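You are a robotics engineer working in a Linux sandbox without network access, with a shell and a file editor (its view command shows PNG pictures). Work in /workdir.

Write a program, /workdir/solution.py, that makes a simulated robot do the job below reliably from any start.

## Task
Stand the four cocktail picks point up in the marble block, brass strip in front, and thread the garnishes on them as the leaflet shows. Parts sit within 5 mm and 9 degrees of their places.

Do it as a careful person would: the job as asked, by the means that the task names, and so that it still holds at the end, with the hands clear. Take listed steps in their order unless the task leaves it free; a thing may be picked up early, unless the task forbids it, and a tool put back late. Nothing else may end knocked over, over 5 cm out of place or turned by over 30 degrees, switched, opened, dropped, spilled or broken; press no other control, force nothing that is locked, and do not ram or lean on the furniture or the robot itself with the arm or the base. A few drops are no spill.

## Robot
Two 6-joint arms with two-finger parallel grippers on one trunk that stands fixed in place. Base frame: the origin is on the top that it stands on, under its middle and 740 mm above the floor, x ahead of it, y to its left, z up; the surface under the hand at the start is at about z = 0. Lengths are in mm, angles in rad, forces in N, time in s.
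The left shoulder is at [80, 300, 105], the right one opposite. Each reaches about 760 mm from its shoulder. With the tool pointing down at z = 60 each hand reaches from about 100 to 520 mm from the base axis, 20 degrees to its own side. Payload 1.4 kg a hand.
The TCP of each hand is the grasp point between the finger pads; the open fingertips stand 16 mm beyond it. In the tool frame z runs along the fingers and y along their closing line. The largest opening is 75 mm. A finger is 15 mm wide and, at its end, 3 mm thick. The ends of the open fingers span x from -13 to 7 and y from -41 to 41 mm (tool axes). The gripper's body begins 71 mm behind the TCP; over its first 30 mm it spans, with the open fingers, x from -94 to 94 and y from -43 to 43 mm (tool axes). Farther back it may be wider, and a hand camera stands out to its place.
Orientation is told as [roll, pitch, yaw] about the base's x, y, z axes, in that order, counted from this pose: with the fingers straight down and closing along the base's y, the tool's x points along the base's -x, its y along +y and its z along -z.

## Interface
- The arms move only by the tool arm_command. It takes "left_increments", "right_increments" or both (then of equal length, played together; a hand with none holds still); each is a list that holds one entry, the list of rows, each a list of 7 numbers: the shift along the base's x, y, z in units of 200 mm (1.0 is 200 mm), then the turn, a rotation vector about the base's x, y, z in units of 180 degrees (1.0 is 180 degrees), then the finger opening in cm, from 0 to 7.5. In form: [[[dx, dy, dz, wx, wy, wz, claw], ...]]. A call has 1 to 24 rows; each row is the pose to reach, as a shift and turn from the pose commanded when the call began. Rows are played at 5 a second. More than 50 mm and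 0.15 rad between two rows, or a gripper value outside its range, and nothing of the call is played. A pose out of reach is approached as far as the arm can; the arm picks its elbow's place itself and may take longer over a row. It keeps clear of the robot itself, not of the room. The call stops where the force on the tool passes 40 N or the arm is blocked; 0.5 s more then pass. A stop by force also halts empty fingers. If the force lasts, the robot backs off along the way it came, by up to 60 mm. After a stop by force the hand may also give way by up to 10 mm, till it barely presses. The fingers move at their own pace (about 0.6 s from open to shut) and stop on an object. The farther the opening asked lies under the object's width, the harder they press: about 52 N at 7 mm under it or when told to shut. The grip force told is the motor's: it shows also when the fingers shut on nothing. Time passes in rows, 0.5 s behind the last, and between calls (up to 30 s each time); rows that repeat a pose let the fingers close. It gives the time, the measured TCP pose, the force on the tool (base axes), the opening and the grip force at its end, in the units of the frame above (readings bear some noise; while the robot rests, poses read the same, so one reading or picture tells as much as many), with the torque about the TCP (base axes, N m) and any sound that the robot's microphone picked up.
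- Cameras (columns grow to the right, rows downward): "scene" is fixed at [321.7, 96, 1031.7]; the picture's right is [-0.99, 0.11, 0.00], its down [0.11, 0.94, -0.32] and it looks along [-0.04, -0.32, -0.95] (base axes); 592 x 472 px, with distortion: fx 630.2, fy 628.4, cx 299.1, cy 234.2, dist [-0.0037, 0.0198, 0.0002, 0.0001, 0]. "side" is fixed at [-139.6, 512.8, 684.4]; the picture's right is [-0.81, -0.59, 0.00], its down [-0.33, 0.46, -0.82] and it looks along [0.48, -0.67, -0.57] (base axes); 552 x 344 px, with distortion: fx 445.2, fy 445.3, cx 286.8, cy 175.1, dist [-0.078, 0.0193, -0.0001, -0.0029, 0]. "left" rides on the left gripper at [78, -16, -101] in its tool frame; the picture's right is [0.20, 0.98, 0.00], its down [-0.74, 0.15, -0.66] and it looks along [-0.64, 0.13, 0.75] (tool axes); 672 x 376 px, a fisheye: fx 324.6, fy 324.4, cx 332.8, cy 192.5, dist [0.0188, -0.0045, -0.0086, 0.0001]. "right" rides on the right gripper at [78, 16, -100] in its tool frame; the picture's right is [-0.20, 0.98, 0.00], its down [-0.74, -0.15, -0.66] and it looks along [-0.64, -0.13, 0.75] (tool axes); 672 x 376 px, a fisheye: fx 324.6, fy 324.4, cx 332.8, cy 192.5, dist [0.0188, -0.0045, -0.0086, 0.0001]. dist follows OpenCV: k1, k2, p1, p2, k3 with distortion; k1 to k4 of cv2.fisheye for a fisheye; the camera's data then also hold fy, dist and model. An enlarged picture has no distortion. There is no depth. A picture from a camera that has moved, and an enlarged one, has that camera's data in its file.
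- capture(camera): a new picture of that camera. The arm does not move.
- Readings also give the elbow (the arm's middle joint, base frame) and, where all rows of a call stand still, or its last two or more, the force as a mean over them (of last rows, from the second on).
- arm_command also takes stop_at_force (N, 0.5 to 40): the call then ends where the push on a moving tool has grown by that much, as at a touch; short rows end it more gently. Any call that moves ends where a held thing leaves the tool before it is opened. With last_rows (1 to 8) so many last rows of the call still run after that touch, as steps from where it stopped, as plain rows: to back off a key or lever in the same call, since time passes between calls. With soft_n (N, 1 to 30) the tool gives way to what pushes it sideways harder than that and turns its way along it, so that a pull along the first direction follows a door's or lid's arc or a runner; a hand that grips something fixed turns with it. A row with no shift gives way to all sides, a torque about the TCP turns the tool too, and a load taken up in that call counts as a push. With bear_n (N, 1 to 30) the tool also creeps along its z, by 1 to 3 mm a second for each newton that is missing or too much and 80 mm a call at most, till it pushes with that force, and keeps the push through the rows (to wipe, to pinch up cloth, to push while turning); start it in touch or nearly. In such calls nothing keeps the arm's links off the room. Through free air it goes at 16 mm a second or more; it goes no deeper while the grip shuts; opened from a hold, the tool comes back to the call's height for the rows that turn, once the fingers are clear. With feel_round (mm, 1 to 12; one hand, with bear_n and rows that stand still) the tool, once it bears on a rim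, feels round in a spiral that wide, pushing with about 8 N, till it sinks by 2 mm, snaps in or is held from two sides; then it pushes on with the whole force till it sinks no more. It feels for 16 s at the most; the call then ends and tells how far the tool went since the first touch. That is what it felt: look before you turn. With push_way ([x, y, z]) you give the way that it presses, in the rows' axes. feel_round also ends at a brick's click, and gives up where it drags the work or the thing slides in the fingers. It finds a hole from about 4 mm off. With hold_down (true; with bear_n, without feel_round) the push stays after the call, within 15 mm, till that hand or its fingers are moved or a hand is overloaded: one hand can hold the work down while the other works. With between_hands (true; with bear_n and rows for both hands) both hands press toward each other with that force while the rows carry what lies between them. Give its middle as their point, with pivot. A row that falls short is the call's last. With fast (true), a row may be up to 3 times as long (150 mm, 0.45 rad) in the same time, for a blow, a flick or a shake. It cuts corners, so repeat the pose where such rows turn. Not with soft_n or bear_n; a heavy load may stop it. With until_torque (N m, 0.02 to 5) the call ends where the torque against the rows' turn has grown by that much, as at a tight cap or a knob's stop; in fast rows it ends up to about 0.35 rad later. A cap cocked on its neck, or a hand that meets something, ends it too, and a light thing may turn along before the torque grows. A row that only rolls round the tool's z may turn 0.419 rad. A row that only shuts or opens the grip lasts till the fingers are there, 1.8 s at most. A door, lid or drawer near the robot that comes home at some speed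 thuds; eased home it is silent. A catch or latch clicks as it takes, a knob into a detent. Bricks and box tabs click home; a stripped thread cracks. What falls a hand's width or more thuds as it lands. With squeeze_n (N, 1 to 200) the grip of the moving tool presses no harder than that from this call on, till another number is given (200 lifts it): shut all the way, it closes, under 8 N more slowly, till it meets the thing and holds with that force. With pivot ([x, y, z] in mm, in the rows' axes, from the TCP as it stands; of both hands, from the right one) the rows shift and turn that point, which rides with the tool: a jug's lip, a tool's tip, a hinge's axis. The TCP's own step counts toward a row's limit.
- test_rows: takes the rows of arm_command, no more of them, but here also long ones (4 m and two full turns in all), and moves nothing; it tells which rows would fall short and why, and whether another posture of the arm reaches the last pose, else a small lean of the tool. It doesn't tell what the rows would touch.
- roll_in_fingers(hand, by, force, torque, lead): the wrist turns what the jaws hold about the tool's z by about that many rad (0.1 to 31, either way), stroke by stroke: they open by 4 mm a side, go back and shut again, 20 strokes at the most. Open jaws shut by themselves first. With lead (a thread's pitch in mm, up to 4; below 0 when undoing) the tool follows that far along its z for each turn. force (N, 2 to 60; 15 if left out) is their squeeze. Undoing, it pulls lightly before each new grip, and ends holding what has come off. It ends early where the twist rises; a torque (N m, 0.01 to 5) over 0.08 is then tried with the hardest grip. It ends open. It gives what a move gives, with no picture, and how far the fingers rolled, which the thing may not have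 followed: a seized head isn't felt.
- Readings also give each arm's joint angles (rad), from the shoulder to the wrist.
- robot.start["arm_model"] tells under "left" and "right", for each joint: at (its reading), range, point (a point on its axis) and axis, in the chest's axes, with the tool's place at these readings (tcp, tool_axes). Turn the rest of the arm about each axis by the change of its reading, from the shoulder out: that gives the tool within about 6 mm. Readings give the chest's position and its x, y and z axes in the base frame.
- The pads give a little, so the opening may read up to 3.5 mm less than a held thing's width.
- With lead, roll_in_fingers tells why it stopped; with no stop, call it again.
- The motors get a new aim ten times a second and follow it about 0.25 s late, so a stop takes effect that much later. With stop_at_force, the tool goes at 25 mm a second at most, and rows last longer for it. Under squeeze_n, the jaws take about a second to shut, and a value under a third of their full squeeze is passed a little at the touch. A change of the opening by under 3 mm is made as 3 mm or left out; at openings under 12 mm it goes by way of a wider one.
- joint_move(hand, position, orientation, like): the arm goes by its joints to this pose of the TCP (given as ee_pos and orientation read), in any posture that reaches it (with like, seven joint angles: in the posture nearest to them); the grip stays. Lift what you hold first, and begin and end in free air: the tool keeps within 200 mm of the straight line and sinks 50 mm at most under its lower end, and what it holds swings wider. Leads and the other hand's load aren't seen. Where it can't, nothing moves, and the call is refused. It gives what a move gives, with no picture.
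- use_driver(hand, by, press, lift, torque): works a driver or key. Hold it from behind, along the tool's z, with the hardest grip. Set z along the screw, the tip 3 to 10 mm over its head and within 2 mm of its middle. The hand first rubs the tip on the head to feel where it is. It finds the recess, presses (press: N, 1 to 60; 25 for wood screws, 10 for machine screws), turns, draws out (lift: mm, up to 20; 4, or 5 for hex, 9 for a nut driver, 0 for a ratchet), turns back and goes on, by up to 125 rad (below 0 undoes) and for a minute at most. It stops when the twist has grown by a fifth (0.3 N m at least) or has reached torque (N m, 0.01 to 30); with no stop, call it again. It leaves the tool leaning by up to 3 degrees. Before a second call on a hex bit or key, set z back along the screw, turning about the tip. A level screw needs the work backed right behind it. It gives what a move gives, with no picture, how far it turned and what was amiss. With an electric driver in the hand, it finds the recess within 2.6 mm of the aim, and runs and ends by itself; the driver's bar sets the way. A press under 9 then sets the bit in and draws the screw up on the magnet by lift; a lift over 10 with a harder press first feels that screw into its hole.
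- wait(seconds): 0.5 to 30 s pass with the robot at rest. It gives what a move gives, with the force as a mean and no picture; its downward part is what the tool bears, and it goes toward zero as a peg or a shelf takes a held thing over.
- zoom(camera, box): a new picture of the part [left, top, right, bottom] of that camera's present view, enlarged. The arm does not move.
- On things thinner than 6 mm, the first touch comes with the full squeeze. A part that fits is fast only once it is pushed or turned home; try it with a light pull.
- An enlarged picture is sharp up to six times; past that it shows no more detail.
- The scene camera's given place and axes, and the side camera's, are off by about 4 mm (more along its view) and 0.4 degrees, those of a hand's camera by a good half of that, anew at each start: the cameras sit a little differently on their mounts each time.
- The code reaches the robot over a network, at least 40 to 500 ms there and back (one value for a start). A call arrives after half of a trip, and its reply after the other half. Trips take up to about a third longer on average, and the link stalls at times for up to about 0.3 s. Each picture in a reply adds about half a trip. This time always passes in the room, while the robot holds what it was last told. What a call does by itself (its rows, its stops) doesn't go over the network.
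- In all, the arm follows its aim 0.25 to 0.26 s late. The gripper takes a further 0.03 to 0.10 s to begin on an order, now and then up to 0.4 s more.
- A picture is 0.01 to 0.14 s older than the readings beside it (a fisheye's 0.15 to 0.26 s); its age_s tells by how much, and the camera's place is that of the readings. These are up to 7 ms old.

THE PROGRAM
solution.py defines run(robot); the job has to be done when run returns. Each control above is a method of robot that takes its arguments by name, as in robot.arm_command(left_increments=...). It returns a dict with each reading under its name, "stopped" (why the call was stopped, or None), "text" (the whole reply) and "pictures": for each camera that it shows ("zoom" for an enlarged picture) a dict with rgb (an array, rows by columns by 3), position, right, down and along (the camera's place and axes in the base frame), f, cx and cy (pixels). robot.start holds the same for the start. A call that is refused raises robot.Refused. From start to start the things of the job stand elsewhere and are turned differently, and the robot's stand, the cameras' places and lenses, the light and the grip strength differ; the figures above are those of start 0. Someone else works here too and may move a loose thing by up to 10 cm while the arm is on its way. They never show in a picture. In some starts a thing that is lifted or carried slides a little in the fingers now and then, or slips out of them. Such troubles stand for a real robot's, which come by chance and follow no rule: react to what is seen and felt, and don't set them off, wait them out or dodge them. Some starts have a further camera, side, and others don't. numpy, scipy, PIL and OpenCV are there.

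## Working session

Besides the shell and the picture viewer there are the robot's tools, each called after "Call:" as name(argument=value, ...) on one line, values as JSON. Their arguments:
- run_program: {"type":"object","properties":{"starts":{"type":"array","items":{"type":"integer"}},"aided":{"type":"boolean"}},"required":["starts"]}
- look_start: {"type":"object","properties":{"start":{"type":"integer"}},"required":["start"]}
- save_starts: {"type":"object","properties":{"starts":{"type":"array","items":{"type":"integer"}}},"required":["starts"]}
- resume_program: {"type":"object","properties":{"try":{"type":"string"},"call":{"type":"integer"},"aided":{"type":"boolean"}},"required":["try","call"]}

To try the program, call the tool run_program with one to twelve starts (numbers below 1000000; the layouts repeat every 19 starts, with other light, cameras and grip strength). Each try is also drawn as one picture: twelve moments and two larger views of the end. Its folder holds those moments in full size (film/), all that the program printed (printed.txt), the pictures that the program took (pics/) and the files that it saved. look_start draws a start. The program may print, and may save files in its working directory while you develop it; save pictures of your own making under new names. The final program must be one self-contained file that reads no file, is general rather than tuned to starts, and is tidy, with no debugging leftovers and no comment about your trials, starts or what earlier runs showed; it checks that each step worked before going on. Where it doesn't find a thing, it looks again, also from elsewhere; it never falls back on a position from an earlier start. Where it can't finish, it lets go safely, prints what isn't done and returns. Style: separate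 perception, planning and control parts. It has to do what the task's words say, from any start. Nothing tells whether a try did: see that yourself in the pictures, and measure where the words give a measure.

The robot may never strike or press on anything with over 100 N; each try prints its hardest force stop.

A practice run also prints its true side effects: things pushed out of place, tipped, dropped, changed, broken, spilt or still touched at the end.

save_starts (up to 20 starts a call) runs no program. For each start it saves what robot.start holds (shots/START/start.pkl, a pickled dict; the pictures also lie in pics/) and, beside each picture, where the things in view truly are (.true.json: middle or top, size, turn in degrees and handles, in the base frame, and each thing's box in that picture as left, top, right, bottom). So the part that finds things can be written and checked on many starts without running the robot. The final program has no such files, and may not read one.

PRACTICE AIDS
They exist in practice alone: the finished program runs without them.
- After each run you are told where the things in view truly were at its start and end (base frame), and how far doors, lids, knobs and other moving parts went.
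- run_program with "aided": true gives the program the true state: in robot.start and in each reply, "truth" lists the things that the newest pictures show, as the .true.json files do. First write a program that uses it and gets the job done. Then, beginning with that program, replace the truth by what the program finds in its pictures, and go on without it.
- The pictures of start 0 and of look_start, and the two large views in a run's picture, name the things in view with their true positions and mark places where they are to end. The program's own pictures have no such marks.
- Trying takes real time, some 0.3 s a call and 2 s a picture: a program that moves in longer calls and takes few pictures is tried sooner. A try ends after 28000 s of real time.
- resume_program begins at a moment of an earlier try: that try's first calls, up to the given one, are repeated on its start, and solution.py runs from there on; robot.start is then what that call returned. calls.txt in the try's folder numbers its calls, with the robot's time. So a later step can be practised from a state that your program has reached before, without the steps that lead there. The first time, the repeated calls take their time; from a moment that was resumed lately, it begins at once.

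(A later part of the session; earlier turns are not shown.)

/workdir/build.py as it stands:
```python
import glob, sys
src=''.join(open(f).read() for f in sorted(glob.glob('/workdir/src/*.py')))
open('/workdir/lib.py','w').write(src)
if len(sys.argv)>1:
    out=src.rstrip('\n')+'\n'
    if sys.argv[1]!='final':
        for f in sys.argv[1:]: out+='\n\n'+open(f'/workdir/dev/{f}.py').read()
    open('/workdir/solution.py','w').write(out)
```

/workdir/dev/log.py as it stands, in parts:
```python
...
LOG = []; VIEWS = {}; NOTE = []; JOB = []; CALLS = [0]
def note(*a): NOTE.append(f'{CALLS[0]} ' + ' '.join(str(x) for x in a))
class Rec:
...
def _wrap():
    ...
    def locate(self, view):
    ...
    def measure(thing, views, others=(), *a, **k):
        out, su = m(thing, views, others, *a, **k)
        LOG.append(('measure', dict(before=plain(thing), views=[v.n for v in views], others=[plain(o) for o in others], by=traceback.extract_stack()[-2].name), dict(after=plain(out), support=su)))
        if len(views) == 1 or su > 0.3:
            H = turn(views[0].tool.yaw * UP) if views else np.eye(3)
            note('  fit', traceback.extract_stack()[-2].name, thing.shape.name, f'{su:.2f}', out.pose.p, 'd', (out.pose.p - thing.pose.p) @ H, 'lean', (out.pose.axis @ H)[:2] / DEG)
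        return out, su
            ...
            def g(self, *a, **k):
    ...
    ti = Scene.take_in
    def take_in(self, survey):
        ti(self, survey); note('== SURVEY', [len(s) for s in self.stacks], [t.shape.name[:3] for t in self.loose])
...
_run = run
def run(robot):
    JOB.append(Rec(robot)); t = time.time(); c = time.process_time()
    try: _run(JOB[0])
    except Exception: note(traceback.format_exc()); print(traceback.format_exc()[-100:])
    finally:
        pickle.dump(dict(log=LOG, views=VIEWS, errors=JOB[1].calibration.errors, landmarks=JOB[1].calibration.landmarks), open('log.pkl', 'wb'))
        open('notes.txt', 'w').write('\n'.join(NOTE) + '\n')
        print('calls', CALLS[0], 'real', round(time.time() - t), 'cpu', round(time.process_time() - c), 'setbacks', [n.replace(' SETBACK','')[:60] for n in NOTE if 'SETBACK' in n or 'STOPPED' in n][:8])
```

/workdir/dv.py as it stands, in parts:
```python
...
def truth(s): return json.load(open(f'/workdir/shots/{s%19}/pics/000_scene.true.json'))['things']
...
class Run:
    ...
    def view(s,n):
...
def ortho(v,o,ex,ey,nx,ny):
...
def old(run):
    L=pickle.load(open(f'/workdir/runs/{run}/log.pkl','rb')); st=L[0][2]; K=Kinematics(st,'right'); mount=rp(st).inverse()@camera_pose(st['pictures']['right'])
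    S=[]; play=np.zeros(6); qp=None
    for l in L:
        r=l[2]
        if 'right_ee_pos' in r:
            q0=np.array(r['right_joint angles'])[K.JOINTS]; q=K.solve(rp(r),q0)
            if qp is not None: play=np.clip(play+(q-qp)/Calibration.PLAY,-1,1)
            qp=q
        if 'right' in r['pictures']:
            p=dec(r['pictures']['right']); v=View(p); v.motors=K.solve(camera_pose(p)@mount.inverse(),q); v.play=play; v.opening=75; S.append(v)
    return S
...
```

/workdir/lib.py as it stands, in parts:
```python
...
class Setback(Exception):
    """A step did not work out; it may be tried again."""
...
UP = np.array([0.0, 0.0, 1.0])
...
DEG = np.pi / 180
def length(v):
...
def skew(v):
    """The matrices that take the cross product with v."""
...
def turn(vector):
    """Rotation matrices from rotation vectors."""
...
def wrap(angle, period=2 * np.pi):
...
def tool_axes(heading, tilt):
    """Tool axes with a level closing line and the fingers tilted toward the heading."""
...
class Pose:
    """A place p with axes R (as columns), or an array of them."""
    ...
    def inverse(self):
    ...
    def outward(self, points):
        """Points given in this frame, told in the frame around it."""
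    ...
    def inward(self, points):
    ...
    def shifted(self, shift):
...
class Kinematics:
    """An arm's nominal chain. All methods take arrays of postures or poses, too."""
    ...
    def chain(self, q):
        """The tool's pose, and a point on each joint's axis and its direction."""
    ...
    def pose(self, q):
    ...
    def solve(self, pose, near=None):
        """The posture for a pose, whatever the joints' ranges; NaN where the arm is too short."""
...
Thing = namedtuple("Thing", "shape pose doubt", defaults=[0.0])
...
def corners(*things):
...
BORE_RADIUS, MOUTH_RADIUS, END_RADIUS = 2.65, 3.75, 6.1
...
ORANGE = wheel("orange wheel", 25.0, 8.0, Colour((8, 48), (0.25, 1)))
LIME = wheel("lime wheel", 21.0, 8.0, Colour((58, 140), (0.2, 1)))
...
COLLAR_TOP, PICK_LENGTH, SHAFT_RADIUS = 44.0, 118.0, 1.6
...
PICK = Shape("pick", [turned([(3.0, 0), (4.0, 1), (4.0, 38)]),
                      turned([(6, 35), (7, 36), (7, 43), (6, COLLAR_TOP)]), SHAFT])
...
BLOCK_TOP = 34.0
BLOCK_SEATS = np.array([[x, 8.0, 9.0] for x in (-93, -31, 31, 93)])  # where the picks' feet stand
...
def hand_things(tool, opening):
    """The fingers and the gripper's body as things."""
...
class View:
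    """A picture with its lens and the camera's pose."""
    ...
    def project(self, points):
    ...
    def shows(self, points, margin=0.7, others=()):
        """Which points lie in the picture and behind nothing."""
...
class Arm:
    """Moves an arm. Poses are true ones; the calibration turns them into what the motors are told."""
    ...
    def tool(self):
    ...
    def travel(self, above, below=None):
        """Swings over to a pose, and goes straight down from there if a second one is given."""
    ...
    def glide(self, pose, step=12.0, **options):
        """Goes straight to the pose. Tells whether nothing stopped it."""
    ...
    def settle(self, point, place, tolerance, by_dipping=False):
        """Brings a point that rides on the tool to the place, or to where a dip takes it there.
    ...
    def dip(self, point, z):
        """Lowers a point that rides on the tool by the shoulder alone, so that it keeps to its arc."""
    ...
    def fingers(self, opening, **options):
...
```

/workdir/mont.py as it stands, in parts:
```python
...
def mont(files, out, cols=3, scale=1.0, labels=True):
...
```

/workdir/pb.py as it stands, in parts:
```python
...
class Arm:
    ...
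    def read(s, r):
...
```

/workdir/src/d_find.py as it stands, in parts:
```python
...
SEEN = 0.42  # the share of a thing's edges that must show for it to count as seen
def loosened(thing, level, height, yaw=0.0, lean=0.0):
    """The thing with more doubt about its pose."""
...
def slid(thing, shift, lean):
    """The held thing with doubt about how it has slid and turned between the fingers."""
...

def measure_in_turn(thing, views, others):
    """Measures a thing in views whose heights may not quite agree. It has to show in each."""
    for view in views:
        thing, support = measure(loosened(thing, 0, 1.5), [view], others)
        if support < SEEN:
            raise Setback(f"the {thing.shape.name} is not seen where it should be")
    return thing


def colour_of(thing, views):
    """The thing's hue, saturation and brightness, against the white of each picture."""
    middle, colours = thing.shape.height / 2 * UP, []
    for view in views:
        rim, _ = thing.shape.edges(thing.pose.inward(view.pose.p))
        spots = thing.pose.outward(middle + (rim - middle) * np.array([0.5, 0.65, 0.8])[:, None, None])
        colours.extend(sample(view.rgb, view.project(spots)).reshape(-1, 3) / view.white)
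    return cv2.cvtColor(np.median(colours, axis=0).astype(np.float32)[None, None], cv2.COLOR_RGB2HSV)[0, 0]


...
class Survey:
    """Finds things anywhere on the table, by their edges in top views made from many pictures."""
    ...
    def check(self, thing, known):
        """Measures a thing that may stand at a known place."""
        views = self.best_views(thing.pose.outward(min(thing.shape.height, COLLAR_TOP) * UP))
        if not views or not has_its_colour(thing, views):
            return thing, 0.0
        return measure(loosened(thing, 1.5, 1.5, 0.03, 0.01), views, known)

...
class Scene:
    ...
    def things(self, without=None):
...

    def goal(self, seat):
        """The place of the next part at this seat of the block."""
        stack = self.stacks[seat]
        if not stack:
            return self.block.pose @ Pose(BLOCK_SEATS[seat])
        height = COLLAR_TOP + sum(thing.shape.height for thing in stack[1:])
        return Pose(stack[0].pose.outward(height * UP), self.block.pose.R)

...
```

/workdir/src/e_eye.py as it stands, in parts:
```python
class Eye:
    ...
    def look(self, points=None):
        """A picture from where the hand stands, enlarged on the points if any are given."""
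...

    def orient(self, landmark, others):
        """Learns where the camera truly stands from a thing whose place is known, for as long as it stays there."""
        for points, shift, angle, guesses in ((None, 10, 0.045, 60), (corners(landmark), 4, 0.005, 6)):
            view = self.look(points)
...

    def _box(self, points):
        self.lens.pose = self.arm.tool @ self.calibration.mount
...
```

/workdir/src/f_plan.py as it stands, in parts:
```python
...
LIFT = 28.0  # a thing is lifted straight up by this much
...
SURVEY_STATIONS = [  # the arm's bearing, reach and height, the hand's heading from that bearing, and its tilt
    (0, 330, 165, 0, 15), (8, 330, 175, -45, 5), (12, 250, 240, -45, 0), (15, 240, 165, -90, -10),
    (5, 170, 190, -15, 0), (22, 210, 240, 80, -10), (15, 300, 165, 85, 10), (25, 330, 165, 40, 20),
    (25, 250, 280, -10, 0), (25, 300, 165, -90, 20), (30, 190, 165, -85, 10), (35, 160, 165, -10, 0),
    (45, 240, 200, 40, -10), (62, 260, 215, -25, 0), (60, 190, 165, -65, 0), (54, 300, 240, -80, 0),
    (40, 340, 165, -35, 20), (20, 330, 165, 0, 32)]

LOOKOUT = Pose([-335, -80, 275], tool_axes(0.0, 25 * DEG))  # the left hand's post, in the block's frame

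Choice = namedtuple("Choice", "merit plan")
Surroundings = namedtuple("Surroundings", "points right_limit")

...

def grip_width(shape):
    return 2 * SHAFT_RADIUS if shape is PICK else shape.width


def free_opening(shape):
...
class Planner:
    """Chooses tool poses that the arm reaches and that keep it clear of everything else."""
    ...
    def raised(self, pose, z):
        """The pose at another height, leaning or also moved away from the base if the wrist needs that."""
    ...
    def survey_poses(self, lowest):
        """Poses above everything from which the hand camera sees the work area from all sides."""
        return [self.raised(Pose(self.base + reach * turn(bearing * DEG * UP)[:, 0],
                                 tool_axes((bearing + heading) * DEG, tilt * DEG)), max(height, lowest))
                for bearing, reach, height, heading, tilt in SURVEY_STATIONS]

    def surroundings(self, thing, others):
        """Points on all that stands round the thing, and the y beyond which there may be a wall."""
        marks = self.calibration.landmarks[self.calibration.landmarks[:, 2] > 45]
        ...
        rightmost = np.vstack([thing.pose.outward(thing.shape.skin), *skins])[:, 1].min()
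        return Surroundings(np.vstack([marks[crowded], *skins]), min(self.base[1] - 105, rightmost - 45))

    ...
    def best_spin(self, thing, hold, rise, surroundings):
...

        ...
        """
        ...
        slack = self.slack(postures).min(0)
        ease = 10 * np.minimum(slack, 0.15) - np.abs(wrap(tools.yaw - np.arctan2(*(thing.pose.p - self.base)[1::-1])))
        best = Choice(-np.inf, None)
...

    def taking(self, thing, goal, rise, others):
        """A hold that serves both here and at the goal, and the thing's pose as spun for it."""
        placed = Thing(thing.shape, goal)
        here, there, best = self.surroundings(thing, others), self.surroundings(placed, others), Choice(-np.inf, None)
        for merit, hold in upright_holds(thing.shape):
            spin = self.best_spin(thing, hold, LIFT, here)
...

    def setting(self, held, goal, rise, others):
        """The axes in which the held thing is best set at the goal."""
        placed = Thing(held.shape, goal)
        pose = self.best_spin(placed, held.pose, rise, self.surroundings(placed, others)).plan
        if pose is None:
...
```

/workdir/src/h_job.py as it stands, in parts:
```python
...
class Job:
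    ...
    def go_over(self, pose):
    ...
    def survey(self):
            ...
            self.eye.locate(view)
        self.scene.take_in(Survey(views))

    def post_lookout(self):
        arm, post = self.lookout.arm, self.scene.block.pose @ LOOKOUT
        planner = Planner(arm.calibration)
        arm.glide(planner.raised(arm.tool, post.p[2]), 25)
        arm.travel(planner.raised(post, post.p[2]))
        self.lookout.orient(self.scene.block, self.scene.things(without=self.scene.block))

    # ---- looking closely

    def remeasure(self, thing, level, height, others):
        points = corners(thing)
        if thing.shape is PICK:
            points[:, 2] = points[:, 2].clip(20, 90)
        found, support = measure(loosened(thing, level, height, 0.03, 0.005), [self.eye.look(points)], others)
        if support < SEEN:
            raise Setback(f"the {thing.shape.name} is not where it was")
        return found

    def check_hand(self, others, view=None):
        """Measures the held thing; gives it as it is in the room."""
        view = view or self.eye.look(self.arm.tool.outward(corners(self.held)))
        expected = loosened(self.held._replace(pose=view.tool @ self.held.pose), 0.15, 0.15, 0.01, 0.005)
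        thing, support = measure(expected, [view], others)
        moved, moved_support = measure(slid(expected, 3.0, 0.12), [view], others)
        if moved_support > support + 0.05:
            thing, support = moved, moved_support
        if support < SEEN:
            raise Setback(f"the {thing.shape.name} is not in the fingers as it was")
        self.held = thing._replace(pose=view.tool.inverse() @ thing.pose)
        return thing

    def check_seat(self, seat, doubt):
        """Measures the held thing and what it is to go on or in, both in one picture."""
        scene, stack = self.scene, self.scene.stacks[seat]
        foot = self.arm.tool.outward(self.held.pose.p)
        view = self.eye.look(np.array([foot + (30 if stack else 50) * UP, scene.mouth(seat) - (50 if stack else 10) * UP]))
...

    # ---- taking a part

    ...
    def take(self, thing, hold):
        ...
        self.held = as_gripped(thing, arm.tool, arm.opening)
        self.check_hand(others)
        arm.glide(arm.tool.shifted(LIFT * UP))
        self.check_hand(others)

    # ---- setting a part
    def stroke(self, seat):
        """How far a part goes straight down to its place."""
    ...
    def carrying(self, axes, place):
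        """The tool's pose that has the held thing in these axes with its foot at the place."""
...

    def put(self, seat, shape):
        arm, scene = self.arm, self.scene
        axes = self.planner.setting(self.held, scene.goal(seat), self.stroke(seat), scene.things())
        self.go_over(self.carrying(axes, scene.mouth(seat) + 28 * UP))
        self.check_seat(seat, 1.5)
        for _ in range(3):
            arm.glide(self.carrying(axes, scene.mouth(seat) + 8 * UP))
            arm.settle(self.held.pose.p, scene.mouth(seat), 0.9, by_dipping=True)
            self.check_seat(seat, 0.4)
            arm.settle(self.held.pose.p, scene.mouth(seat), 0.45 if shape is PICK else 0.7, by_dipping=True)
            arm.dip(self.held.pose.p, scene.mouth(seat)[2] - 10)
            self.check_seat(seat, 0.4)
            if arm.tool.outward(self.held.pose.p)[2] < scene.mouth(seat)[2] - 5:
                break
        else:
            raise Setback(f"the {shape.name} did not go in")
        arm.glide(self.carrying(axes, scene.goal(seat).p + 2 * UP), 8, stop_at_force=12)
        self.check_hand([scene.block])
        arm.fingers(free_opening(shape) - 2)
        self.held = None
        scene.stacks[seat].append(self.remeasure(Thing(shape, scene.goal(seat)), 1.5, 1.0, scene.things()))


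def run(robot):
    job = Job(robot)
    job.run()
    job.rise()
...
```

View /workdir/v/a.png

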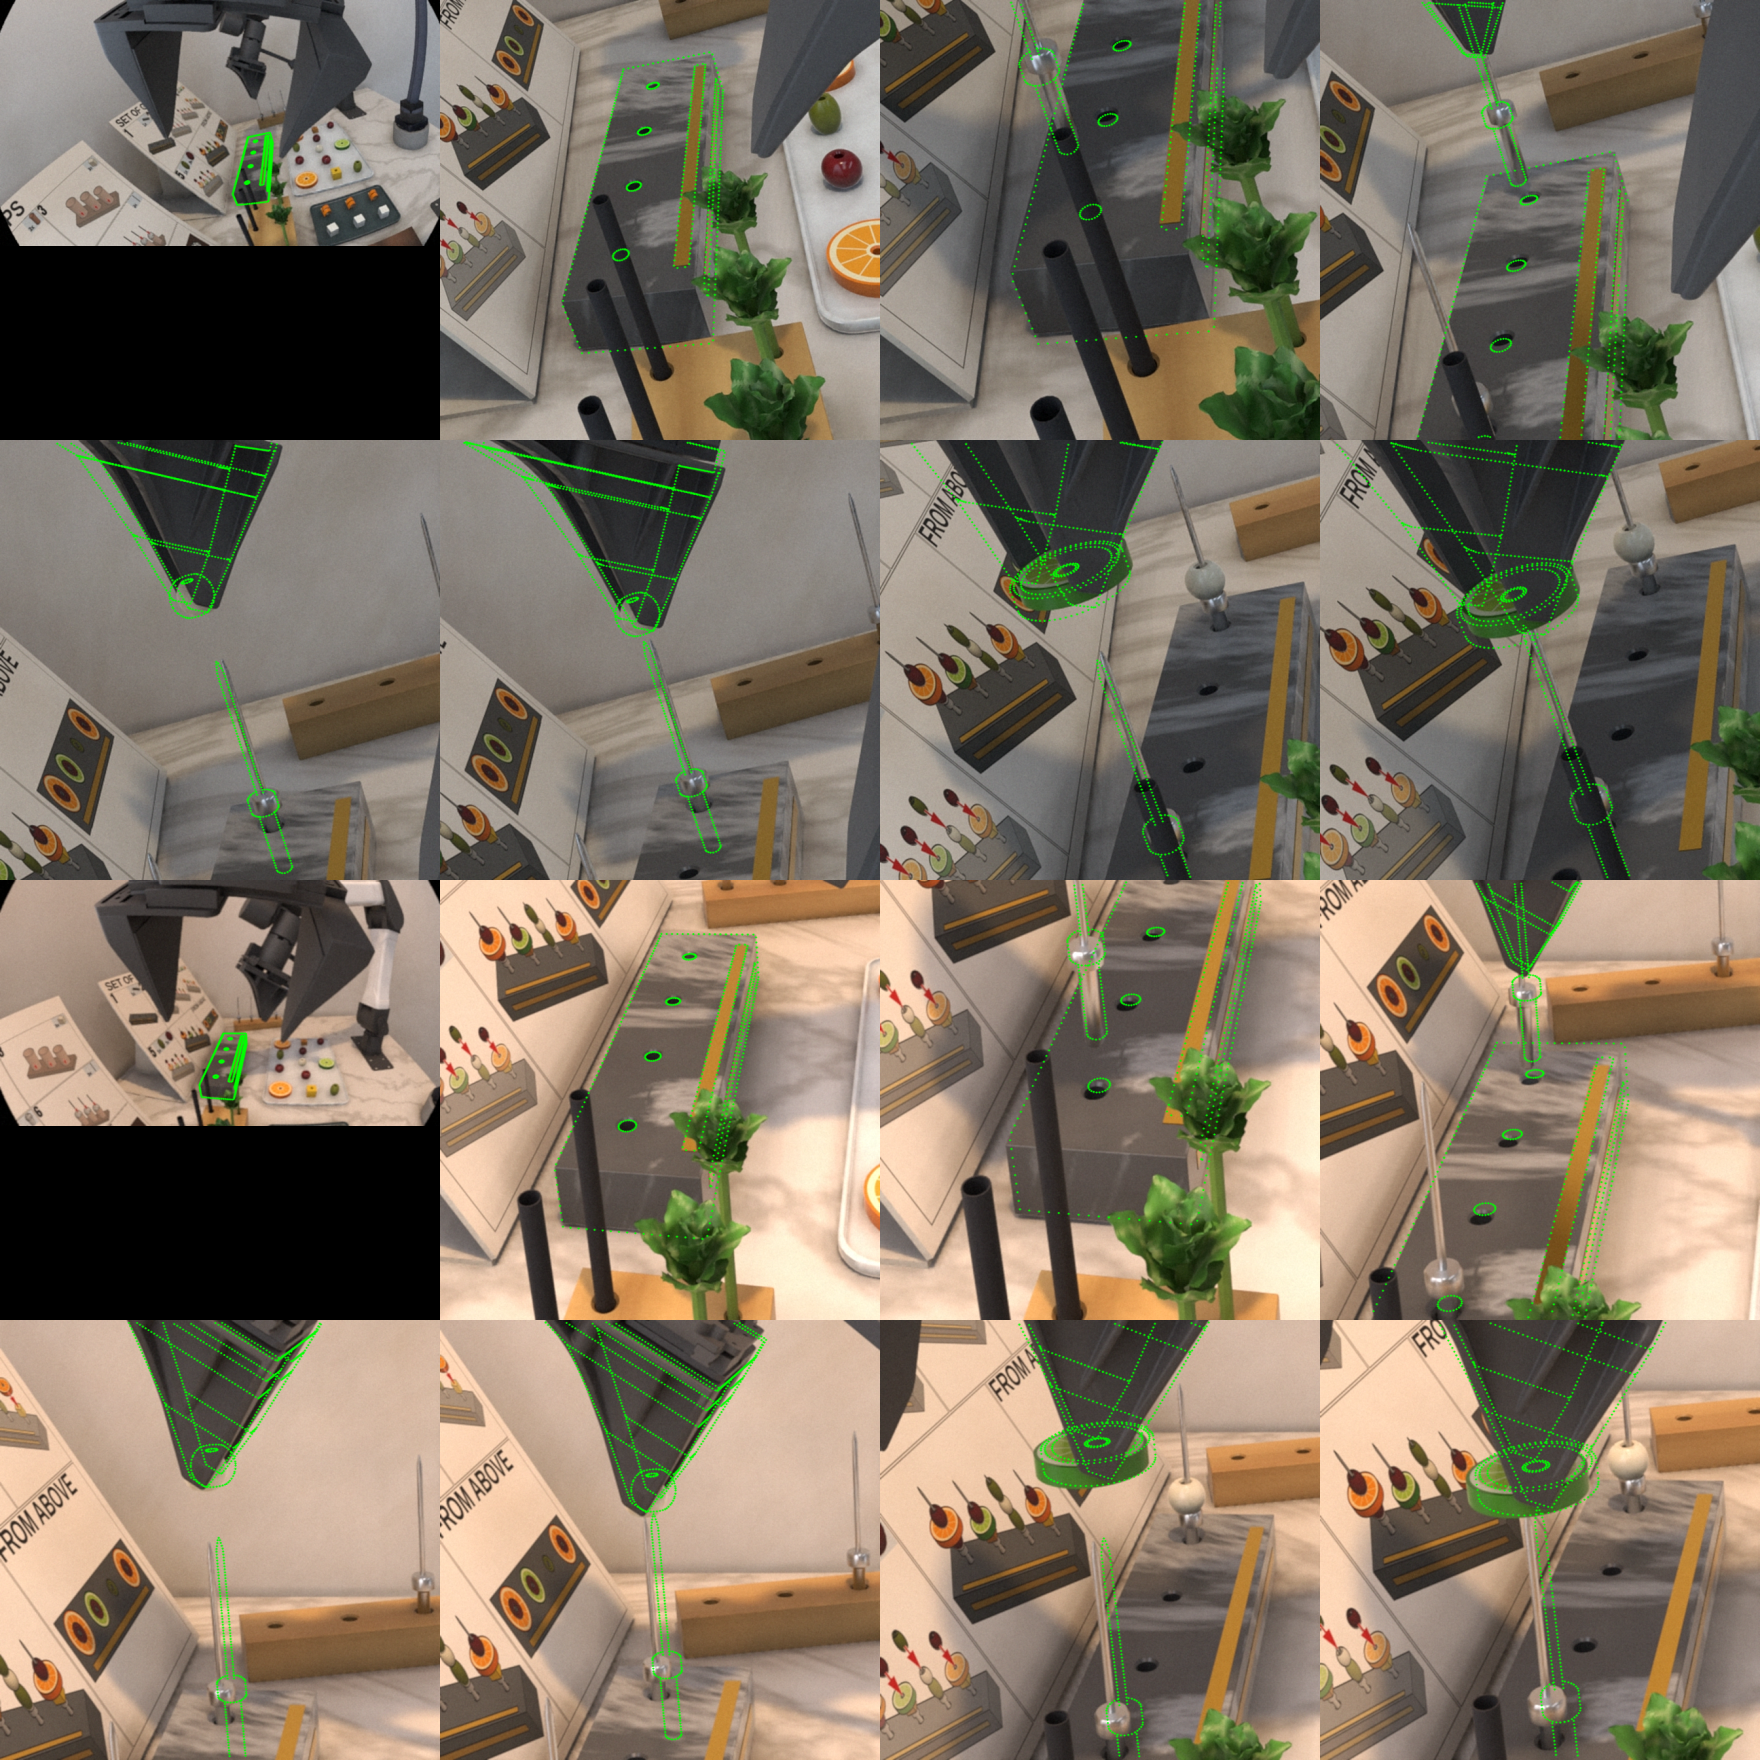

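```bash
cd /workdir && cat > t33.py <<'EOF'
from dv import *
for name in sys.argv[1:]:
    r=Run(name); last=None
    for i,(n,k,rep) in enumerate([l for l in r.log if l[0]!='measure']):
        if 'left_joint angles' in rep:
            x=(rep['left_joint angles'],rep['left_ee_pos'])
            if last is None or x[0]!=last[0]: print(i,rep['clock'],x)
            last=x
    for n,d in r.D['views'].items():
        if d.get('side')=='left' and n<70: print(n,d['picture']['position'],d['picture']['along'],d['picture']['f'],d['picture']['cx'],d['picture']['cy'])
EOF
python3 t33.py 016_start34; grep -n "marble" runs/016_start34/notes.txt | head -12
cat > t34.py <<'EOF'
from dv import *
ims=[]
for s in range(19):
    st=pickle.load(open(f'shots/{s}/start.pkl','rb')); v=View(st['pictures']['scene'])
    im,_=ortho(v,[560,450,60],[0,-2.2,0],[-2.2,0,0],380,250); ims.append(im)
    b=[t for t in truth(s) if 'block' in t['name']][0]; B=Pose([*b['centre'][:2],0],turn(b['yaw']*DEG*UP))
    px=lambda p:(int((450-p[1])/2.2),int((560-p[0])/2.2))
    for q in B.outward(BLOCK_SEATS)[[0,3]]: cv2.line(im,px(q),px([170,300]),(0,255,0),1)
mont(ims,'v/a.png',4,1)
EOF
python3 t34.py
```

```text
0 0.0 ([0.009, 0.442, 0.0, 1.337, 1.381, 1.562, 0.01], [396.5, 295.0, 112.7])
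1 1.6 ([0.01, 0.442, 0.0, 1.337, 1.381, 1.562, 0.01], [396.5, 294.7, 112.7])
25 39.0 ([0.009, 0.442, 0.0, 1.337, 1.381, 1.562, 0.01], [396.5, 294.8, 112.7])
29 45.4 ([0.01, 0.442, 0.0, 1.337, 1.381, 1.562, 0.01], [396.6, 294.8, 112.7])
31 48.1 ([0.009, 0.442, 0.0, 1.337, 1.381, 1.562, 0.01], [396.6, 294.8, 112.7])
39 77.1 ([0.012, 0.14, 0.0, 1.079, 1.454, 1.562, 0.01], [395.0, 293.8, 273.2])
40 81.9 ([0.487, 0.244, 0.0, 0.99, 1.435, 1.176, -1.019], [386.1, 94.0, 272.8])
43 90.6 ([0.489, 0.253, 0.0, 0.977, 1.442, 1.171, -1.023], [387.0, 92.5, 273.1])
45 92.4 ([0.489, 0.253, 0.0, 0.976, 1.442, 1.171, -1.023], [387.0, 92.5, 273.1])
54 102.2 ([0.489, 0.253, 0.0, 0.974, 1.442, 1.171, -1.023], [387.1, 92.2, 273.5])
55 107.4 ([0.489, 0.255, 0.0, 0.974, 1.442, 1.171, -1.023], [387.2, 92.1, 273.6])
70 121.1 ([0.489, 0.255, 0.0, 0.974, 1.442, 1.171, -1.025], [387.4, 91.7, 273.6])
71 126.5 ([0.489, 0.255, 0.0, 0.972, 1.442, 1.169, -1.025], [387.4, 91.6, 273.6])
86 145.8 ([0.489, 0.257, 0.0, 0.972, 1.442, 1.169, -1.025], [387.4, 91.4, 273.6])
93 151.3 ([0.49, 0.255, 0.0, 0.972, 1.442, 1.169, -1.025], [386.8, 90.9, 274.0])
101 159.6 ([0.49, 0.255, 0.0, 0.974, 1.442, 1.169, -1.025], [386.8, 90.9, 273.6])
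109 170.3 ([0.492, 0.255, 0.0, 0.974, 1.442, 1.169, -1.025], [386.8, 90.7, 273.3])
112 175.6 ([0.492, 0.255, 0.0, 0.976, 1.442, 1.169, -1.025], [386.7, 90.6, 273.2])
136 203.0 ([0.492, 0.255, 0.0, 0.977, 1.442, 1.169, -1.025], [386.3, 90.6, 272.6])
151 219.4 ([0.492, 0.255, 0.0, 0.977, 1.442, 1.169, -1.026], [386.2, 90.5, 272.5])
153 221.4 ([0.492, 0.255, 0.0, 0.977, 1.44, 1.169, -1.026], [386.2, 90.5, 272.4])
41 [357.6 214.3 310.5] [ 0.22 -0.94 -0.25] 324.6 332.8 192.5
42 [357.6 214.2 310.5] [ 0.22 -0.94 -0.25] 1349.0 341.9 803.2
57 [359.3 212.9 310.5] [ 0.21 -0.95 -0.25] 1658.4 282.5 984.5
61 [359.3 212.9 310.5] [ 0.21 -0.95 -0.25] 1634.9 282.5 1011.5
65 [359.4 212.8 310.5] [ 0.21 -0.95 -0.25] 1617.3 277.3 1028.8
20:38   fit find marble block 0.71 [ 467.3 -240.3   -2.8] d [-0.6 -2.2 -2.8] lean [0. 0.]
41:41   fit orient marble block 0.36 [ 467.5 -249.4    8.3] d [ 9.1 -0.1 11.1] lean [-1.  -0.7]
42:42   fit orient marble block 0.58 [ 468.7 -241.1   -2.3] d [0.9 1.3 0.5] lean [-0. -0.]
60:56   fit check_seat marble block 0.86 [ 467.5 -240.1   -3.6] d [ 0.3  0.1 -0.8] lean [0. 0.]
65:60   fit check_seat marble block 0.87 [ 467.2 -239.8   -4.1] d [-0.1  0.3 -0.5] lean [0. 0.]
70:64   fit check_seat marble block 0.90 [ 467.4 -239.5   -4.1] d [0.3 0.2 0. ] lean [0. 0.]
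94:84   fit check_seat marble block 0.77 [ 468.6 -240.5   -3.9] d [ 1.3 -0.9  0.2] lean [0. 0.]
99:88   fit check_seat marble block 0.80 [ 469.2 -240.7   -3.5] d [ 0.6 -0.1  0.4] lean [0.  0.1]
104:95   fit check_seat marble block 0.61 [ 468.6 -240.5   -3.9] d [-0.6  0.2 -0.4] lean [0.1 0. ]
```

View /workdir/v/a.png

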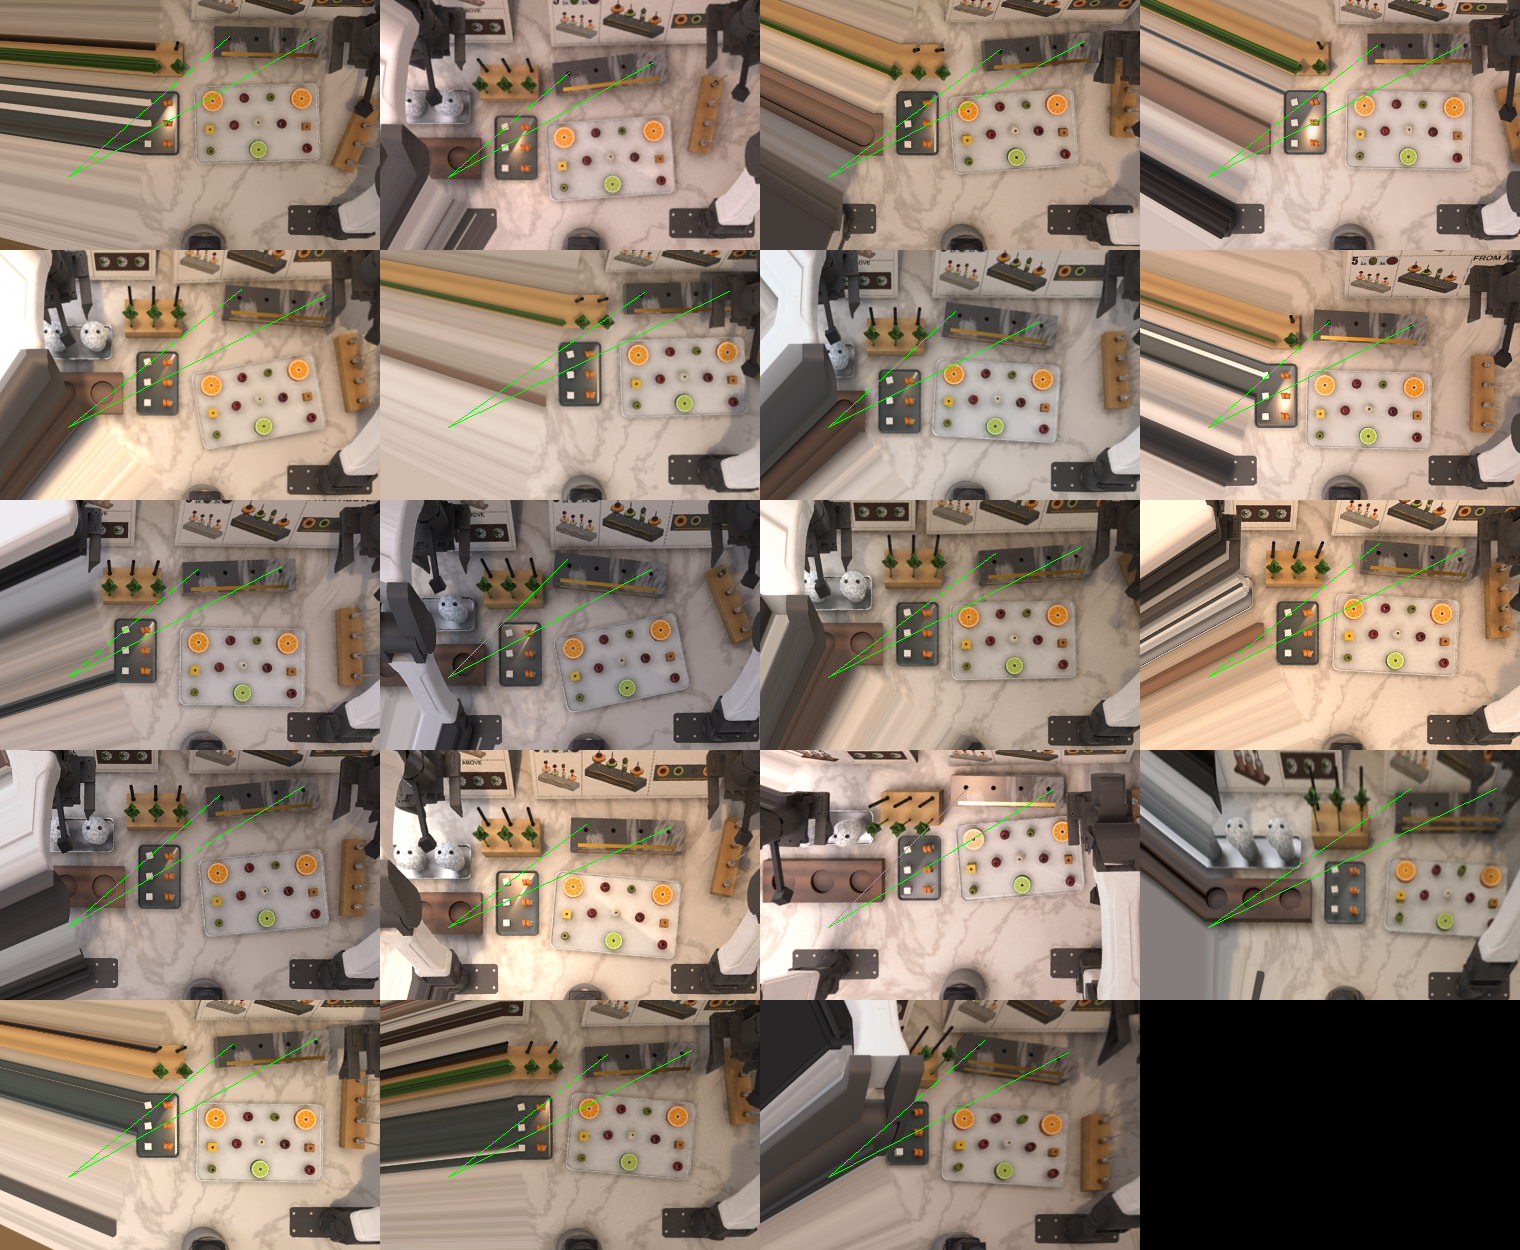

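```bash
cd /workdir && cat > ed.py <<'EOF'
def sub(f,a,b,n=1):
    f='/workdir/'+f; s=open(f).read(); assert s.count(a)>=1,(f,a); open(f,'w').write(s.replace(a,b) if n==0 else s.replace(a,b,n))
def between(f,a,z,b):
    f='/workdir/'+f; s=open(f).read(); i=s.index(a); j=s.index(z,i+1) if z else len(s); open(f,'w').write(s[:i]+b+s[j:])
EOF
python3 - <<'EOF'
from ed import *
f='src/e_eye.py'
between(f,'    def orient(','    def _box','''    def orient(self, view, landmark, others, shift, angle, guesses=3):
        """Corrects the camera's pose, for this view and the next ones, by a thing whose place is known."""
        spread = np.diag([shift] * 3 + [angle] * 3)
        spread[:3, 3:] = angle * skew(landmark.pose.inward(view.pose.p))
        seen, _ = measure(landmark._replace(doubt=spread @ spread.T), [view], others, guesses)
        self.calibration.nominal_mount = view.tool.inverse() @ landmark.pose @ seen.pose.inverse() @ view.pose
        self.locate(view)

''')
f='src/f_plan.py'
between(f,'LOOKOUT = ','\nChoice','''LOOKOUT = np.array([225.0, 205.0, 245.0])  # the left hand's post
''')
sub(f,'"points right_limit"','"points right_limit heading"')
sub(f,'''def grip_width(''','''def bearing(way):
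    return np.arctan2(way[1], way[0])


def open_heading(place):
    """The right hand's heading at which the left camera sees in between its fingers."""
    return bearing(LOOKOUT - place) - 125 * DEG


def grip_width(''')
sub(f,'''        return [self.raised(Pose(self.base + reach * turn(bearing * DEG * UP)[:, 0],
                                 tool_axes((bearing + heading) * DEG, tilt * DEG)), max(height, lowest))
                for bearing, reach, height, heading, tilt in SURVEY_STATIONS]

    def surroundings(self, thing, others):
        """Points on all that stands round the thing, and the y beyond which there may be a wall."""''','''        return [self.raised(Pose(self.base + reach * turn(angle * DEG * UP)[:, 0],
                                 tool_axes((angle + heading) * DEG, tilt * DEG)), max(height, lowest))
                for angle, reach, height, heading, tilt in SURVEY_STATIONS]

    def lookout_pose(self, place):
        """The left hand's pose from which its camera sees the place between the open fingers."""
        return self.raised(Pose(LOOKOUT, tool_axes(bearing(place - LOOKOUT) - 8 * DEG, 30 * DEG)), LOOKOUT[2])

    def surroundings(self, thing, others, heading):
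        """Points on all that stands round the thing, the y beyond which there may be a wall, and the best heading."""''')
sub(f,'rightmost - 45))','rightmost - 45), heading)')
sub(f,'np.abs(wrap(tools.yaw - np.arctan2(*(thing.pose.p - self.base)[1::-1])))','3 * wrap(tools.yaw - surroundings.heading) ** 2')
sub(f,'''        placed = Thing(thing.shape, goal)
        here, there, best = self.surroundings(thing, others), self.surroundings(placed, others), Choice(-np.inf, None)
''','''        placed, best = Thing(thing.shape, goal), Choice(-np.inf, None)
        here = self.surroundings(thing, others, bearing(thing.pose.p - self.base))
        there = self.surroundings(placed, others, open_heading(goal.p))
''')
sub(f,'self.surroundings(placed, others)).plan','self.surroundings(placed, others, open_heading(goal.p))).plan')
f='src/d_find.py'
between(f,'def measure_in_turn','def colour_of','''def measured(thing, view, others):
    thing, support = measure(thing, [view], others)
    if support < SEEN:
        raise Setback(f"the {thing.shape.name} is not seen where it should be")
    return thing


def triangulated(thing, near, side, others):
    """The thing as the near view shows it, at the distance that the side view tells, if that shows it."""
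    ranged, support = measure(loosened(thing, 0, 1.5), [side], [*others, *near.screens])
    return measured(loosened(ranged, 0, 1.5) if support > SEEN else thing, near, others)


''')
f='src/h_job.py'
between(f,'    def post_lookout','    # ---- taking a part','''    def post_lookout(self):
        """Brings the left hand's camera to its post, and learns from the block where it truly stands."""
        lookout, block, planner = self.lookout, self.scene.block, Planner(self.lookout.calibration)
        lookout.arm.glide(planner.raised(lookout.arm.tool, LOOKOUT[2]), 25)
        lookout.arm.travel(planner.lookout_pose(block.pose.p))
        others = [*self.scene.things(without=block), *hand_things(self.arm.tool, self.arm.opening)]
        lookout.orient(lookout.look(), block, others, 10, 0.045, 60)
        lookout.orient(lookout.look(corners(block)), block, others, 4, 0.005, 6)

    # ---- looking closely

    def remeasure(self, thing, level, height, others, lean=0.005):
        points = corners(thing)
        if thing.shape is PICK:
            points[:, 2] = points[:, 2].clip(20, 90)
        return measured(loosened(thing, level, height, 0.03, lean), self.eye.look(points), others)

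    def check_seat(self, seat):
        """Measures the held thing and what it goes on or in, with both hand cameras."""
        scene, stack = self.scene, self.scene.stacks[seat]
        held = self.held._replace(pose=self.arm.tool @ self.held.pose)
        hole = scene.hole(seat)
        if stack:
            near = self.eye.look(held.pose.p + np.outer([40, -60], UP))
        else:
            near = self.eye.look(np.array([held.pose.p + 55 * UP, hole - 10 * UP]))
            scene.block = measured(loosened(scene.block, 1.2, 0.6, 0.002, 0.001), near, [held])
        side = self.lookout.look(np.array([held.pose.p + (30 if stack else 50) * UP, hole - 10 * UP]))
        self.lookout.orient(side, scene.block, [held, *near.screens, *sum(scene.stacks, [])], 0.3, 0.004)
        held = triangulated(slid(loosened(held, 0.5, 0, 0.01, 0.005), 2.0, 0.08), near, side, [scene.block, *stack[1:]])
        self.held = held._replace(pose=self.arm.tool.inverse() @ held.pose)
        if stack:
            stack[0] = triangulated(loosened(scene.seated_pick(seat), 0.8, 0, 0, 0.04), near, side, [held, scene.block, *stack[1:]])

''')
sub(f,'''        self.scene.take_in(Survey(views))
''','''        self.scene.take_in(Survey(views))
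        self.post_lookout()
''')
sub(f,'''        self.check_hand(others)
        arm.glide(arm.tool.shifted(LIFT * UP))
        self.check_hand(others)
''','''        arm.glide(arm.tool.shifted(LIFT * UP))
''')
between(f,'    def put(','\n\ndef run(','''    def put(self, seat, shape):
        arm, scene = self.arm, self.scene
        axes = self.planner.setting(self.held, scene.goal(seat), self.stroke(seat), scene.things())
        self.go_over(self.carrying(axes, scene.mouth(seat) + 28 * UP))
        for _ in range(3):
            self.check_seat(seat)
            arm.glide(self.carrying(axes, scene.mouth(seat) + 8 * UP))
            arm.settle(self.held.pose.p, scene.mouth(seat), 0.9, by_dipping=True)
            self.check_seat(seat)
            arm.settle(self.held.pose.p, scene.mouth(seat), 0.45 if shape is PICK else 0.7, by_dipping=True)
            arm.dip(self.held.pose.p, scene.mouth(seat)[2] - 10)
            self.check_seat(seat)
            miss = arm.tool.outward(self.held.pose.p) - scene.mouth(seat)
            if miss[2] < -5 and length(miss[:2]) < MOUTH_RADIUS:
                break
            arm.glide(self.carrying(axes, scene.mouth(seat) + 28 * UP))
        else:
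            raise Setback(f"the {shape.name} did not go in")
        arm.glide(self.carrying(axes, scene.goal(seat).p + 3 * UP), 8, stop_at_force=12)
        self.check_seat(seat)
        if shape is not PICK:
            arm.settle(self.held.pose.p, scene.goal(seat).p + 3 * UP, 1.0)
        arm.fingers(free_opening(shape) - 2)
        self.held = None
        scene.stacks[seat].append(self.remeasure(Thing(shape, scene.goal(seat)), 1.5, 1.0, scene.things(), 0.04))
''')
f='src/d_find.py'
between(f,'    def goal(self','    def take_in','''    def hole(self, seat):
        return self.block.pose.outward([*BLOCK_SEATS[seat, :2], BLOCK_TOP])

    def seated_pick(self, seat):
        return Thing(PICK, self.block.pose @ Pose(BLOCK_SEATS[seat]))

    def goal(self, seat):
        """The place of the next part at this seat of the block."""
        height = sum(COLLAR_TOP if thing.shape is PICK else thing.shape.height for thing in self.stacks[seat])
        return self.block.pose @ Pose(BLOCK_SEATS[seat] + height * UP)

    def mouth(self, seat):
        """Where the next part's foot enters: the top of the hole, or the pick's point."""
        stack = self.stacks[seat]
        return stack[0].pose.outward(PICK_LENGTH * UP) if stack else self.hole(seat)

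''')
sub(f,'loosened(thing, 1.5, 1.5, 0.03, 0.01)','loosened(thing, 1.5, 1.5, 0.05, 0.04)')
sub('dev/log.py',"note('  fit', traceback.extract_stack()[-2].name,","note('  fit', traceback.extract_stack()[-2].name[:7],")
sub('dev/log.py',"H = turn(views[0].tool.yaw * UP) if views else np.eye(3)","H = turn(JOB[1].arm.tool.yaw * UP)")
EOF
python3 build.py log; cat t10.py; cat > t31.py <<'EOF'
from dv import *
class R: pass
for s in range(19):
    r=R(); r.start=pickle.load(open(f'shots/{s}/start.pkl','rb')); b=[t for t in truth(s) if 'block' in t['name']][0]
    a=Arm(r,'left'); P=Planner(a.calibration); B=Pose([*b['centre'][:2],0],turn(b['yaw']*DEG*UP))
    p=P.lookout_pose(B.p); cam=p@a.calibration.mount; q=a.kinematics.solve(p)
    v=View(r.start['pictures']['left'],cam); v.screens=hand_things(p,75); pts=B.outward([[x,8,z] for x in (-110,110) for z in (34,160)])
    print(s,p.p,q,cam.p.round(0),a.kinematics.chain(q)[1][2].round(),max(m for m in range(-1,30) if m<0 or v.shows(pts,m).all()),v.project(pts).mean(0).round())
EOF
python3 t31.py | head -19
```

```text
from dv import *
names={'red cherry':CHERRY,'green olive':OLIVE,'pearl onion':ONION,'orange wheel':ORANGE,'lime wheel':LIME,'candied ginger':GINGER,'pineapple cube':PINEAPPLE,'steel cocktail pick':PICK,'marble pick block':BLOCK}
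def layout(s):
    st=pickle.load(open(f'shots/{s}/start.pkl','rb')); K=Kinematics(st); C=Calibration(K,rp(st).inverse()@camera_pose(st['pictures']['right'])); P=Planner(C)
    L={}
    for cam in ('scene','side','left','right'):
        try:
            for t in json.load(open(f'shots/{s}/pics/000_{cam}.true.json'))['things']: L[t['name'],tuple(t['centre'])]=t
        except FileNotFoundError: pass
    T=[Thing(names[t['name']],Pose([*t['centre'][:2],t['foot_top_z'][0]],turn(t['yaw']*DEG*UP))) for t in L.values() if t['name'] in names]
    pk=sorted([t for t in T if t.shape is PICK],key=lambda t:t.pose.p[0]); d=pk[-1].pose.p-pk[0].pose.p
    T.append(Thing(HOLDER,Pose([*((pk[0].pose.p+pk[-1].pose.p)/2)[:2],0],turn(np.arctan2(d[1],d[0])*UP))))
    return P,T
if __name__=='__main__':
  for s in eval(sys.argv[1]):
    P,T=layout(s)
    if len(sys.argv)>2: P.calibration.errors=Run(sys.argv[2]).C.errors
    B=[t for t in T if t.shape is BLOCK][0]
    free=list(T); out=[]; t0=time.time(); top=[9+COLLAR_TOP]*4
    for seat,sh in [(i,PICK) for i in range(4)]+[(i,RECIPE[i][l-3]) for l in range(3) for i in range(4)]:
        c=sorted([t for t in free if t.shape is sh],key=lambda t:-length(t.pose.p-P.base))
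        if not c: continue
        th=c[0]; free=[t for t in free if t is not th]; T=[t for t in T if t is not th]
        g=B.pose@Pose(BLOCK_SEATS[seat] if sh is PICK else [*BLOCK_SEATS[seat][:2],top[seat]])
        if sh is not PICK: top[seat]+=sh.height
        try:
            rise=(85 if sh is PICK else 150-g.p[2]); hold,pose=P.taking(th,g,rise,T); R=P.setting(Thing(sh,hold),g,rise,T)
            a,b=pose@hold.inverse(),Pose(g.p,R)@hold.inverse(); z=215 if sh is PICK else 165
            ra,rb=(P.room(P.kinematics.solve(x),free_opening(sh),P.surroundings(Thing(sh,y),T)) for x,y in ((a,pose),(b,g)))
            sa,sb=(length((P.raised(x,z).p-x.p)[:2]) for x in (a,b))
            if min(ra,rb)<7 or sa+sb>0: out.append(f'{sh.name[:3]} t{np.arccos(-a.R[2,2])/DEG:.0f} h{a.yaw/DEG:.0f}/{b.yaw/DEG:.0f} r{ra:.0f}/{rb:.0f}'+(f' S{sa:.0f}/{sb:.0f}' if sa+sb else ''))
        except (Setback,TypeError) as e: out.append(f'{sh.name[:3]} FAIL{th.pose.p}{e}')
        T.append(Thing(sh,g))
    print(s,len(T),round(time.time()-t0),' | '.join(out),flush=True)
0 [225. 205. 245.] [ 0.36 -0.42  1.68  1.48  1.23 -0.67] [157. 302. 293.] [-23. 331. 346.] 10 [342. 192.]
1 [225. 205. 245.] [ 0.36 -0.42  1.67  1.49  1.22 -0.69] [159. 304. 293.] [-22. 331. 346.] 9 [347. 165.]
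2 [225. 205. 245.] [ 0.34 -0.44  1.69  1.48  1.19 -0.75] [163. 307. 289.] [-27. 331. 344.] 13 [340. 185.]
3 [225. 205. 245.] [ 0.34 -0.44  1.69  1.48  1.19 -0.74] [162. 308. 289.] [-27. 331. 344.] 12 [340. 184.]
4 [225. 205. 245.] [ 0.35 -0.44  1.69  1.48  1.19 -0.74] [162. 308. 289.] [-27. 331. 344.] 10 [340. 186.]
5 [225. 205. 245.] [ 0.33 -0.46  1.71  1.47  1.16 -0.81] [165. 310. 286.] [-32. 331. 342.] 13 [337. 185.]
6 [225. 205. 245.] [ 0.36 -0.42  1.67  1.5   1.21 -0.7 ] [160. 305. 293.] [-21. 330. 346.] 5 [345. 171.]
7 [225. 205. 245.] [ 0.35 -0.44  1.69  1.47  1.2  -0.73] [161. 306. 290.] [-28. 331. 344.] 6 [346. 156.]
8 [225. 205. 245.] [ 0.35 -0.44  1.7   1.47  1.2  -0.73] [161. 307. 289.] [-28. 332. 343.] 8 [344. 163.]
9 [225. 205. 245.] [ 0.36 -0.43  1.68  1.48  1.23 -0.66] [157. 302. 293.] [-23. 332. 346.] 2 [346. 167.]
10 [225. 205. 245.] [ 0.34 -0.44  1.69  1.48  1.18 -0.76] [164. 308. 289.] [-26. 331. 344.] 13 [340. 182.]
11 [225. 205. 245.] [ 0.34 -0.44  1.69  1.48  1.19 -0.75] [164. 308. 289.] [-27. 331. 344.] 11 [340. 185.]
12 [225. 205. 245.] [ 0.36 -0.43  1.68  1.48  1.23 -0.66] [157. 302. 292.] [-23. 332. 345.] 11 [341. 187.]
13 [225. 205. 245.] [ 0.32 -0.46  1.71  1.48  1.16 -0.82] [168. 312. 286.] [-31. 331. 342.] 10 [343. 157.]
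14 [225. 205. 245.] [ 0.38 -0.43  1.69  1.47  1.26 -0.6 ] [152. 300. 293.] [-25. 333. 344.] 7 [343. 184.]
15 [225. 205. 245.] [ 0.33 -0.46  1.71  1.47  1.16 -0.81] [166. 312. 286.] [-32. 331. 342.] 14 [337. 188.]
16 [225. 205. 245.] [ 0.36 -0.42  1.67  1.49  1.21 -0.7 ] [160. 305. 292.] [-21. 331. 346.] 12 [341. 191.]
17 [225. 205. 245.] [ 0.34 -0.44  1.69  1.48  1.19 -0.75] [162. 307. 289.] [-27. 331. 344.] 13 [341. 178.]
18 [225. 205. 245.] [ 0.36 -0.42  1.67  1.49  1.22 -0.7 ] [160. 304. 293.] [-22. 330. 346.] 7 [341. 188.]
```

```bash
cd /workdir && for c in "5 30" "2 30" "5 22" "2 22" "5 15"; do set -- $c; sed -i "s/LOOKOUT) - [0-9]* \* DEG, [0-9]* \* DEG/LOOKOUT) - $1 * DEG, $2 * DEG/" src/f_plan.py; python3 build.py; echo $c $(python3 t31.py | sed 's/.*\] \(-\?[0-9]*\) \[.*/\1/'); done; python3 - <<'EOF'
from ed import *
sub('t10.py',"Kinematics(st)","Kinematics(st,'right')")
sub('t10.py',"Thing(sh,y),T)","Thing(sh,y),T,0)")
sub('t10.py',"            if min(ra,rb)<7","            if sh is not PICK and sh not in (ORANGE,LIME): out.append(f'{35-(b.yaw-open_heading(g.p))/DEG:.0f}t{np.arccos(-a.R[2,2])/DEG:.0f}')\n            if min(ra,rb)<5")
sub('t10.py',"' | '.join","' '.join")
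EOF
python3 t10.py '[0,5,7,9,14,15]'
```

```text
5 30 12 14 12 12 12 12 9 9 12 6 12 12 13 13 12 12 13 12 12
2 30 12 14 12 12 12 11 11 13 14 11 12 12 13 14 13 11 13 12 12
5 22 10 12 9 10 10 8 11 11 12 8 10 9 9 12 10 8 10 10 10
2 22 9 11 9 10 10 8 10 11 11 10 10 10 9 11 10 8 9 10 9
5 15 7 9 8 8 8 7 9 10 9 10 8 8 8 9 8 7 8 8 7
0 17 12 pic t29 h-46/-9 r15/15 S15/0 38t29 39t29 34t29 30t29 34t29 38t29 32t29 34t29
5 17 12 35t29 30t29 34t29 24t29 34t29 35t29 30t29 34t29
7 17 13 pic t23 h-46/-11 r12/15 S45/0 42t29 40t38 33t29 28t29 33t29 34t29 32t35 che t35 h142/5 r15/15 S45/0 33t29
9 17 12 43t29 48t23 33t29 34t29 33t29 28t26 40t29 33t29
14 17 11 43t29 43t29 37t29 33t29 37t29 36t29 36t29 37t29
15 17 13 35t29 31t29 35t29 25t29 35t29 35t29 31t26 35t29
```

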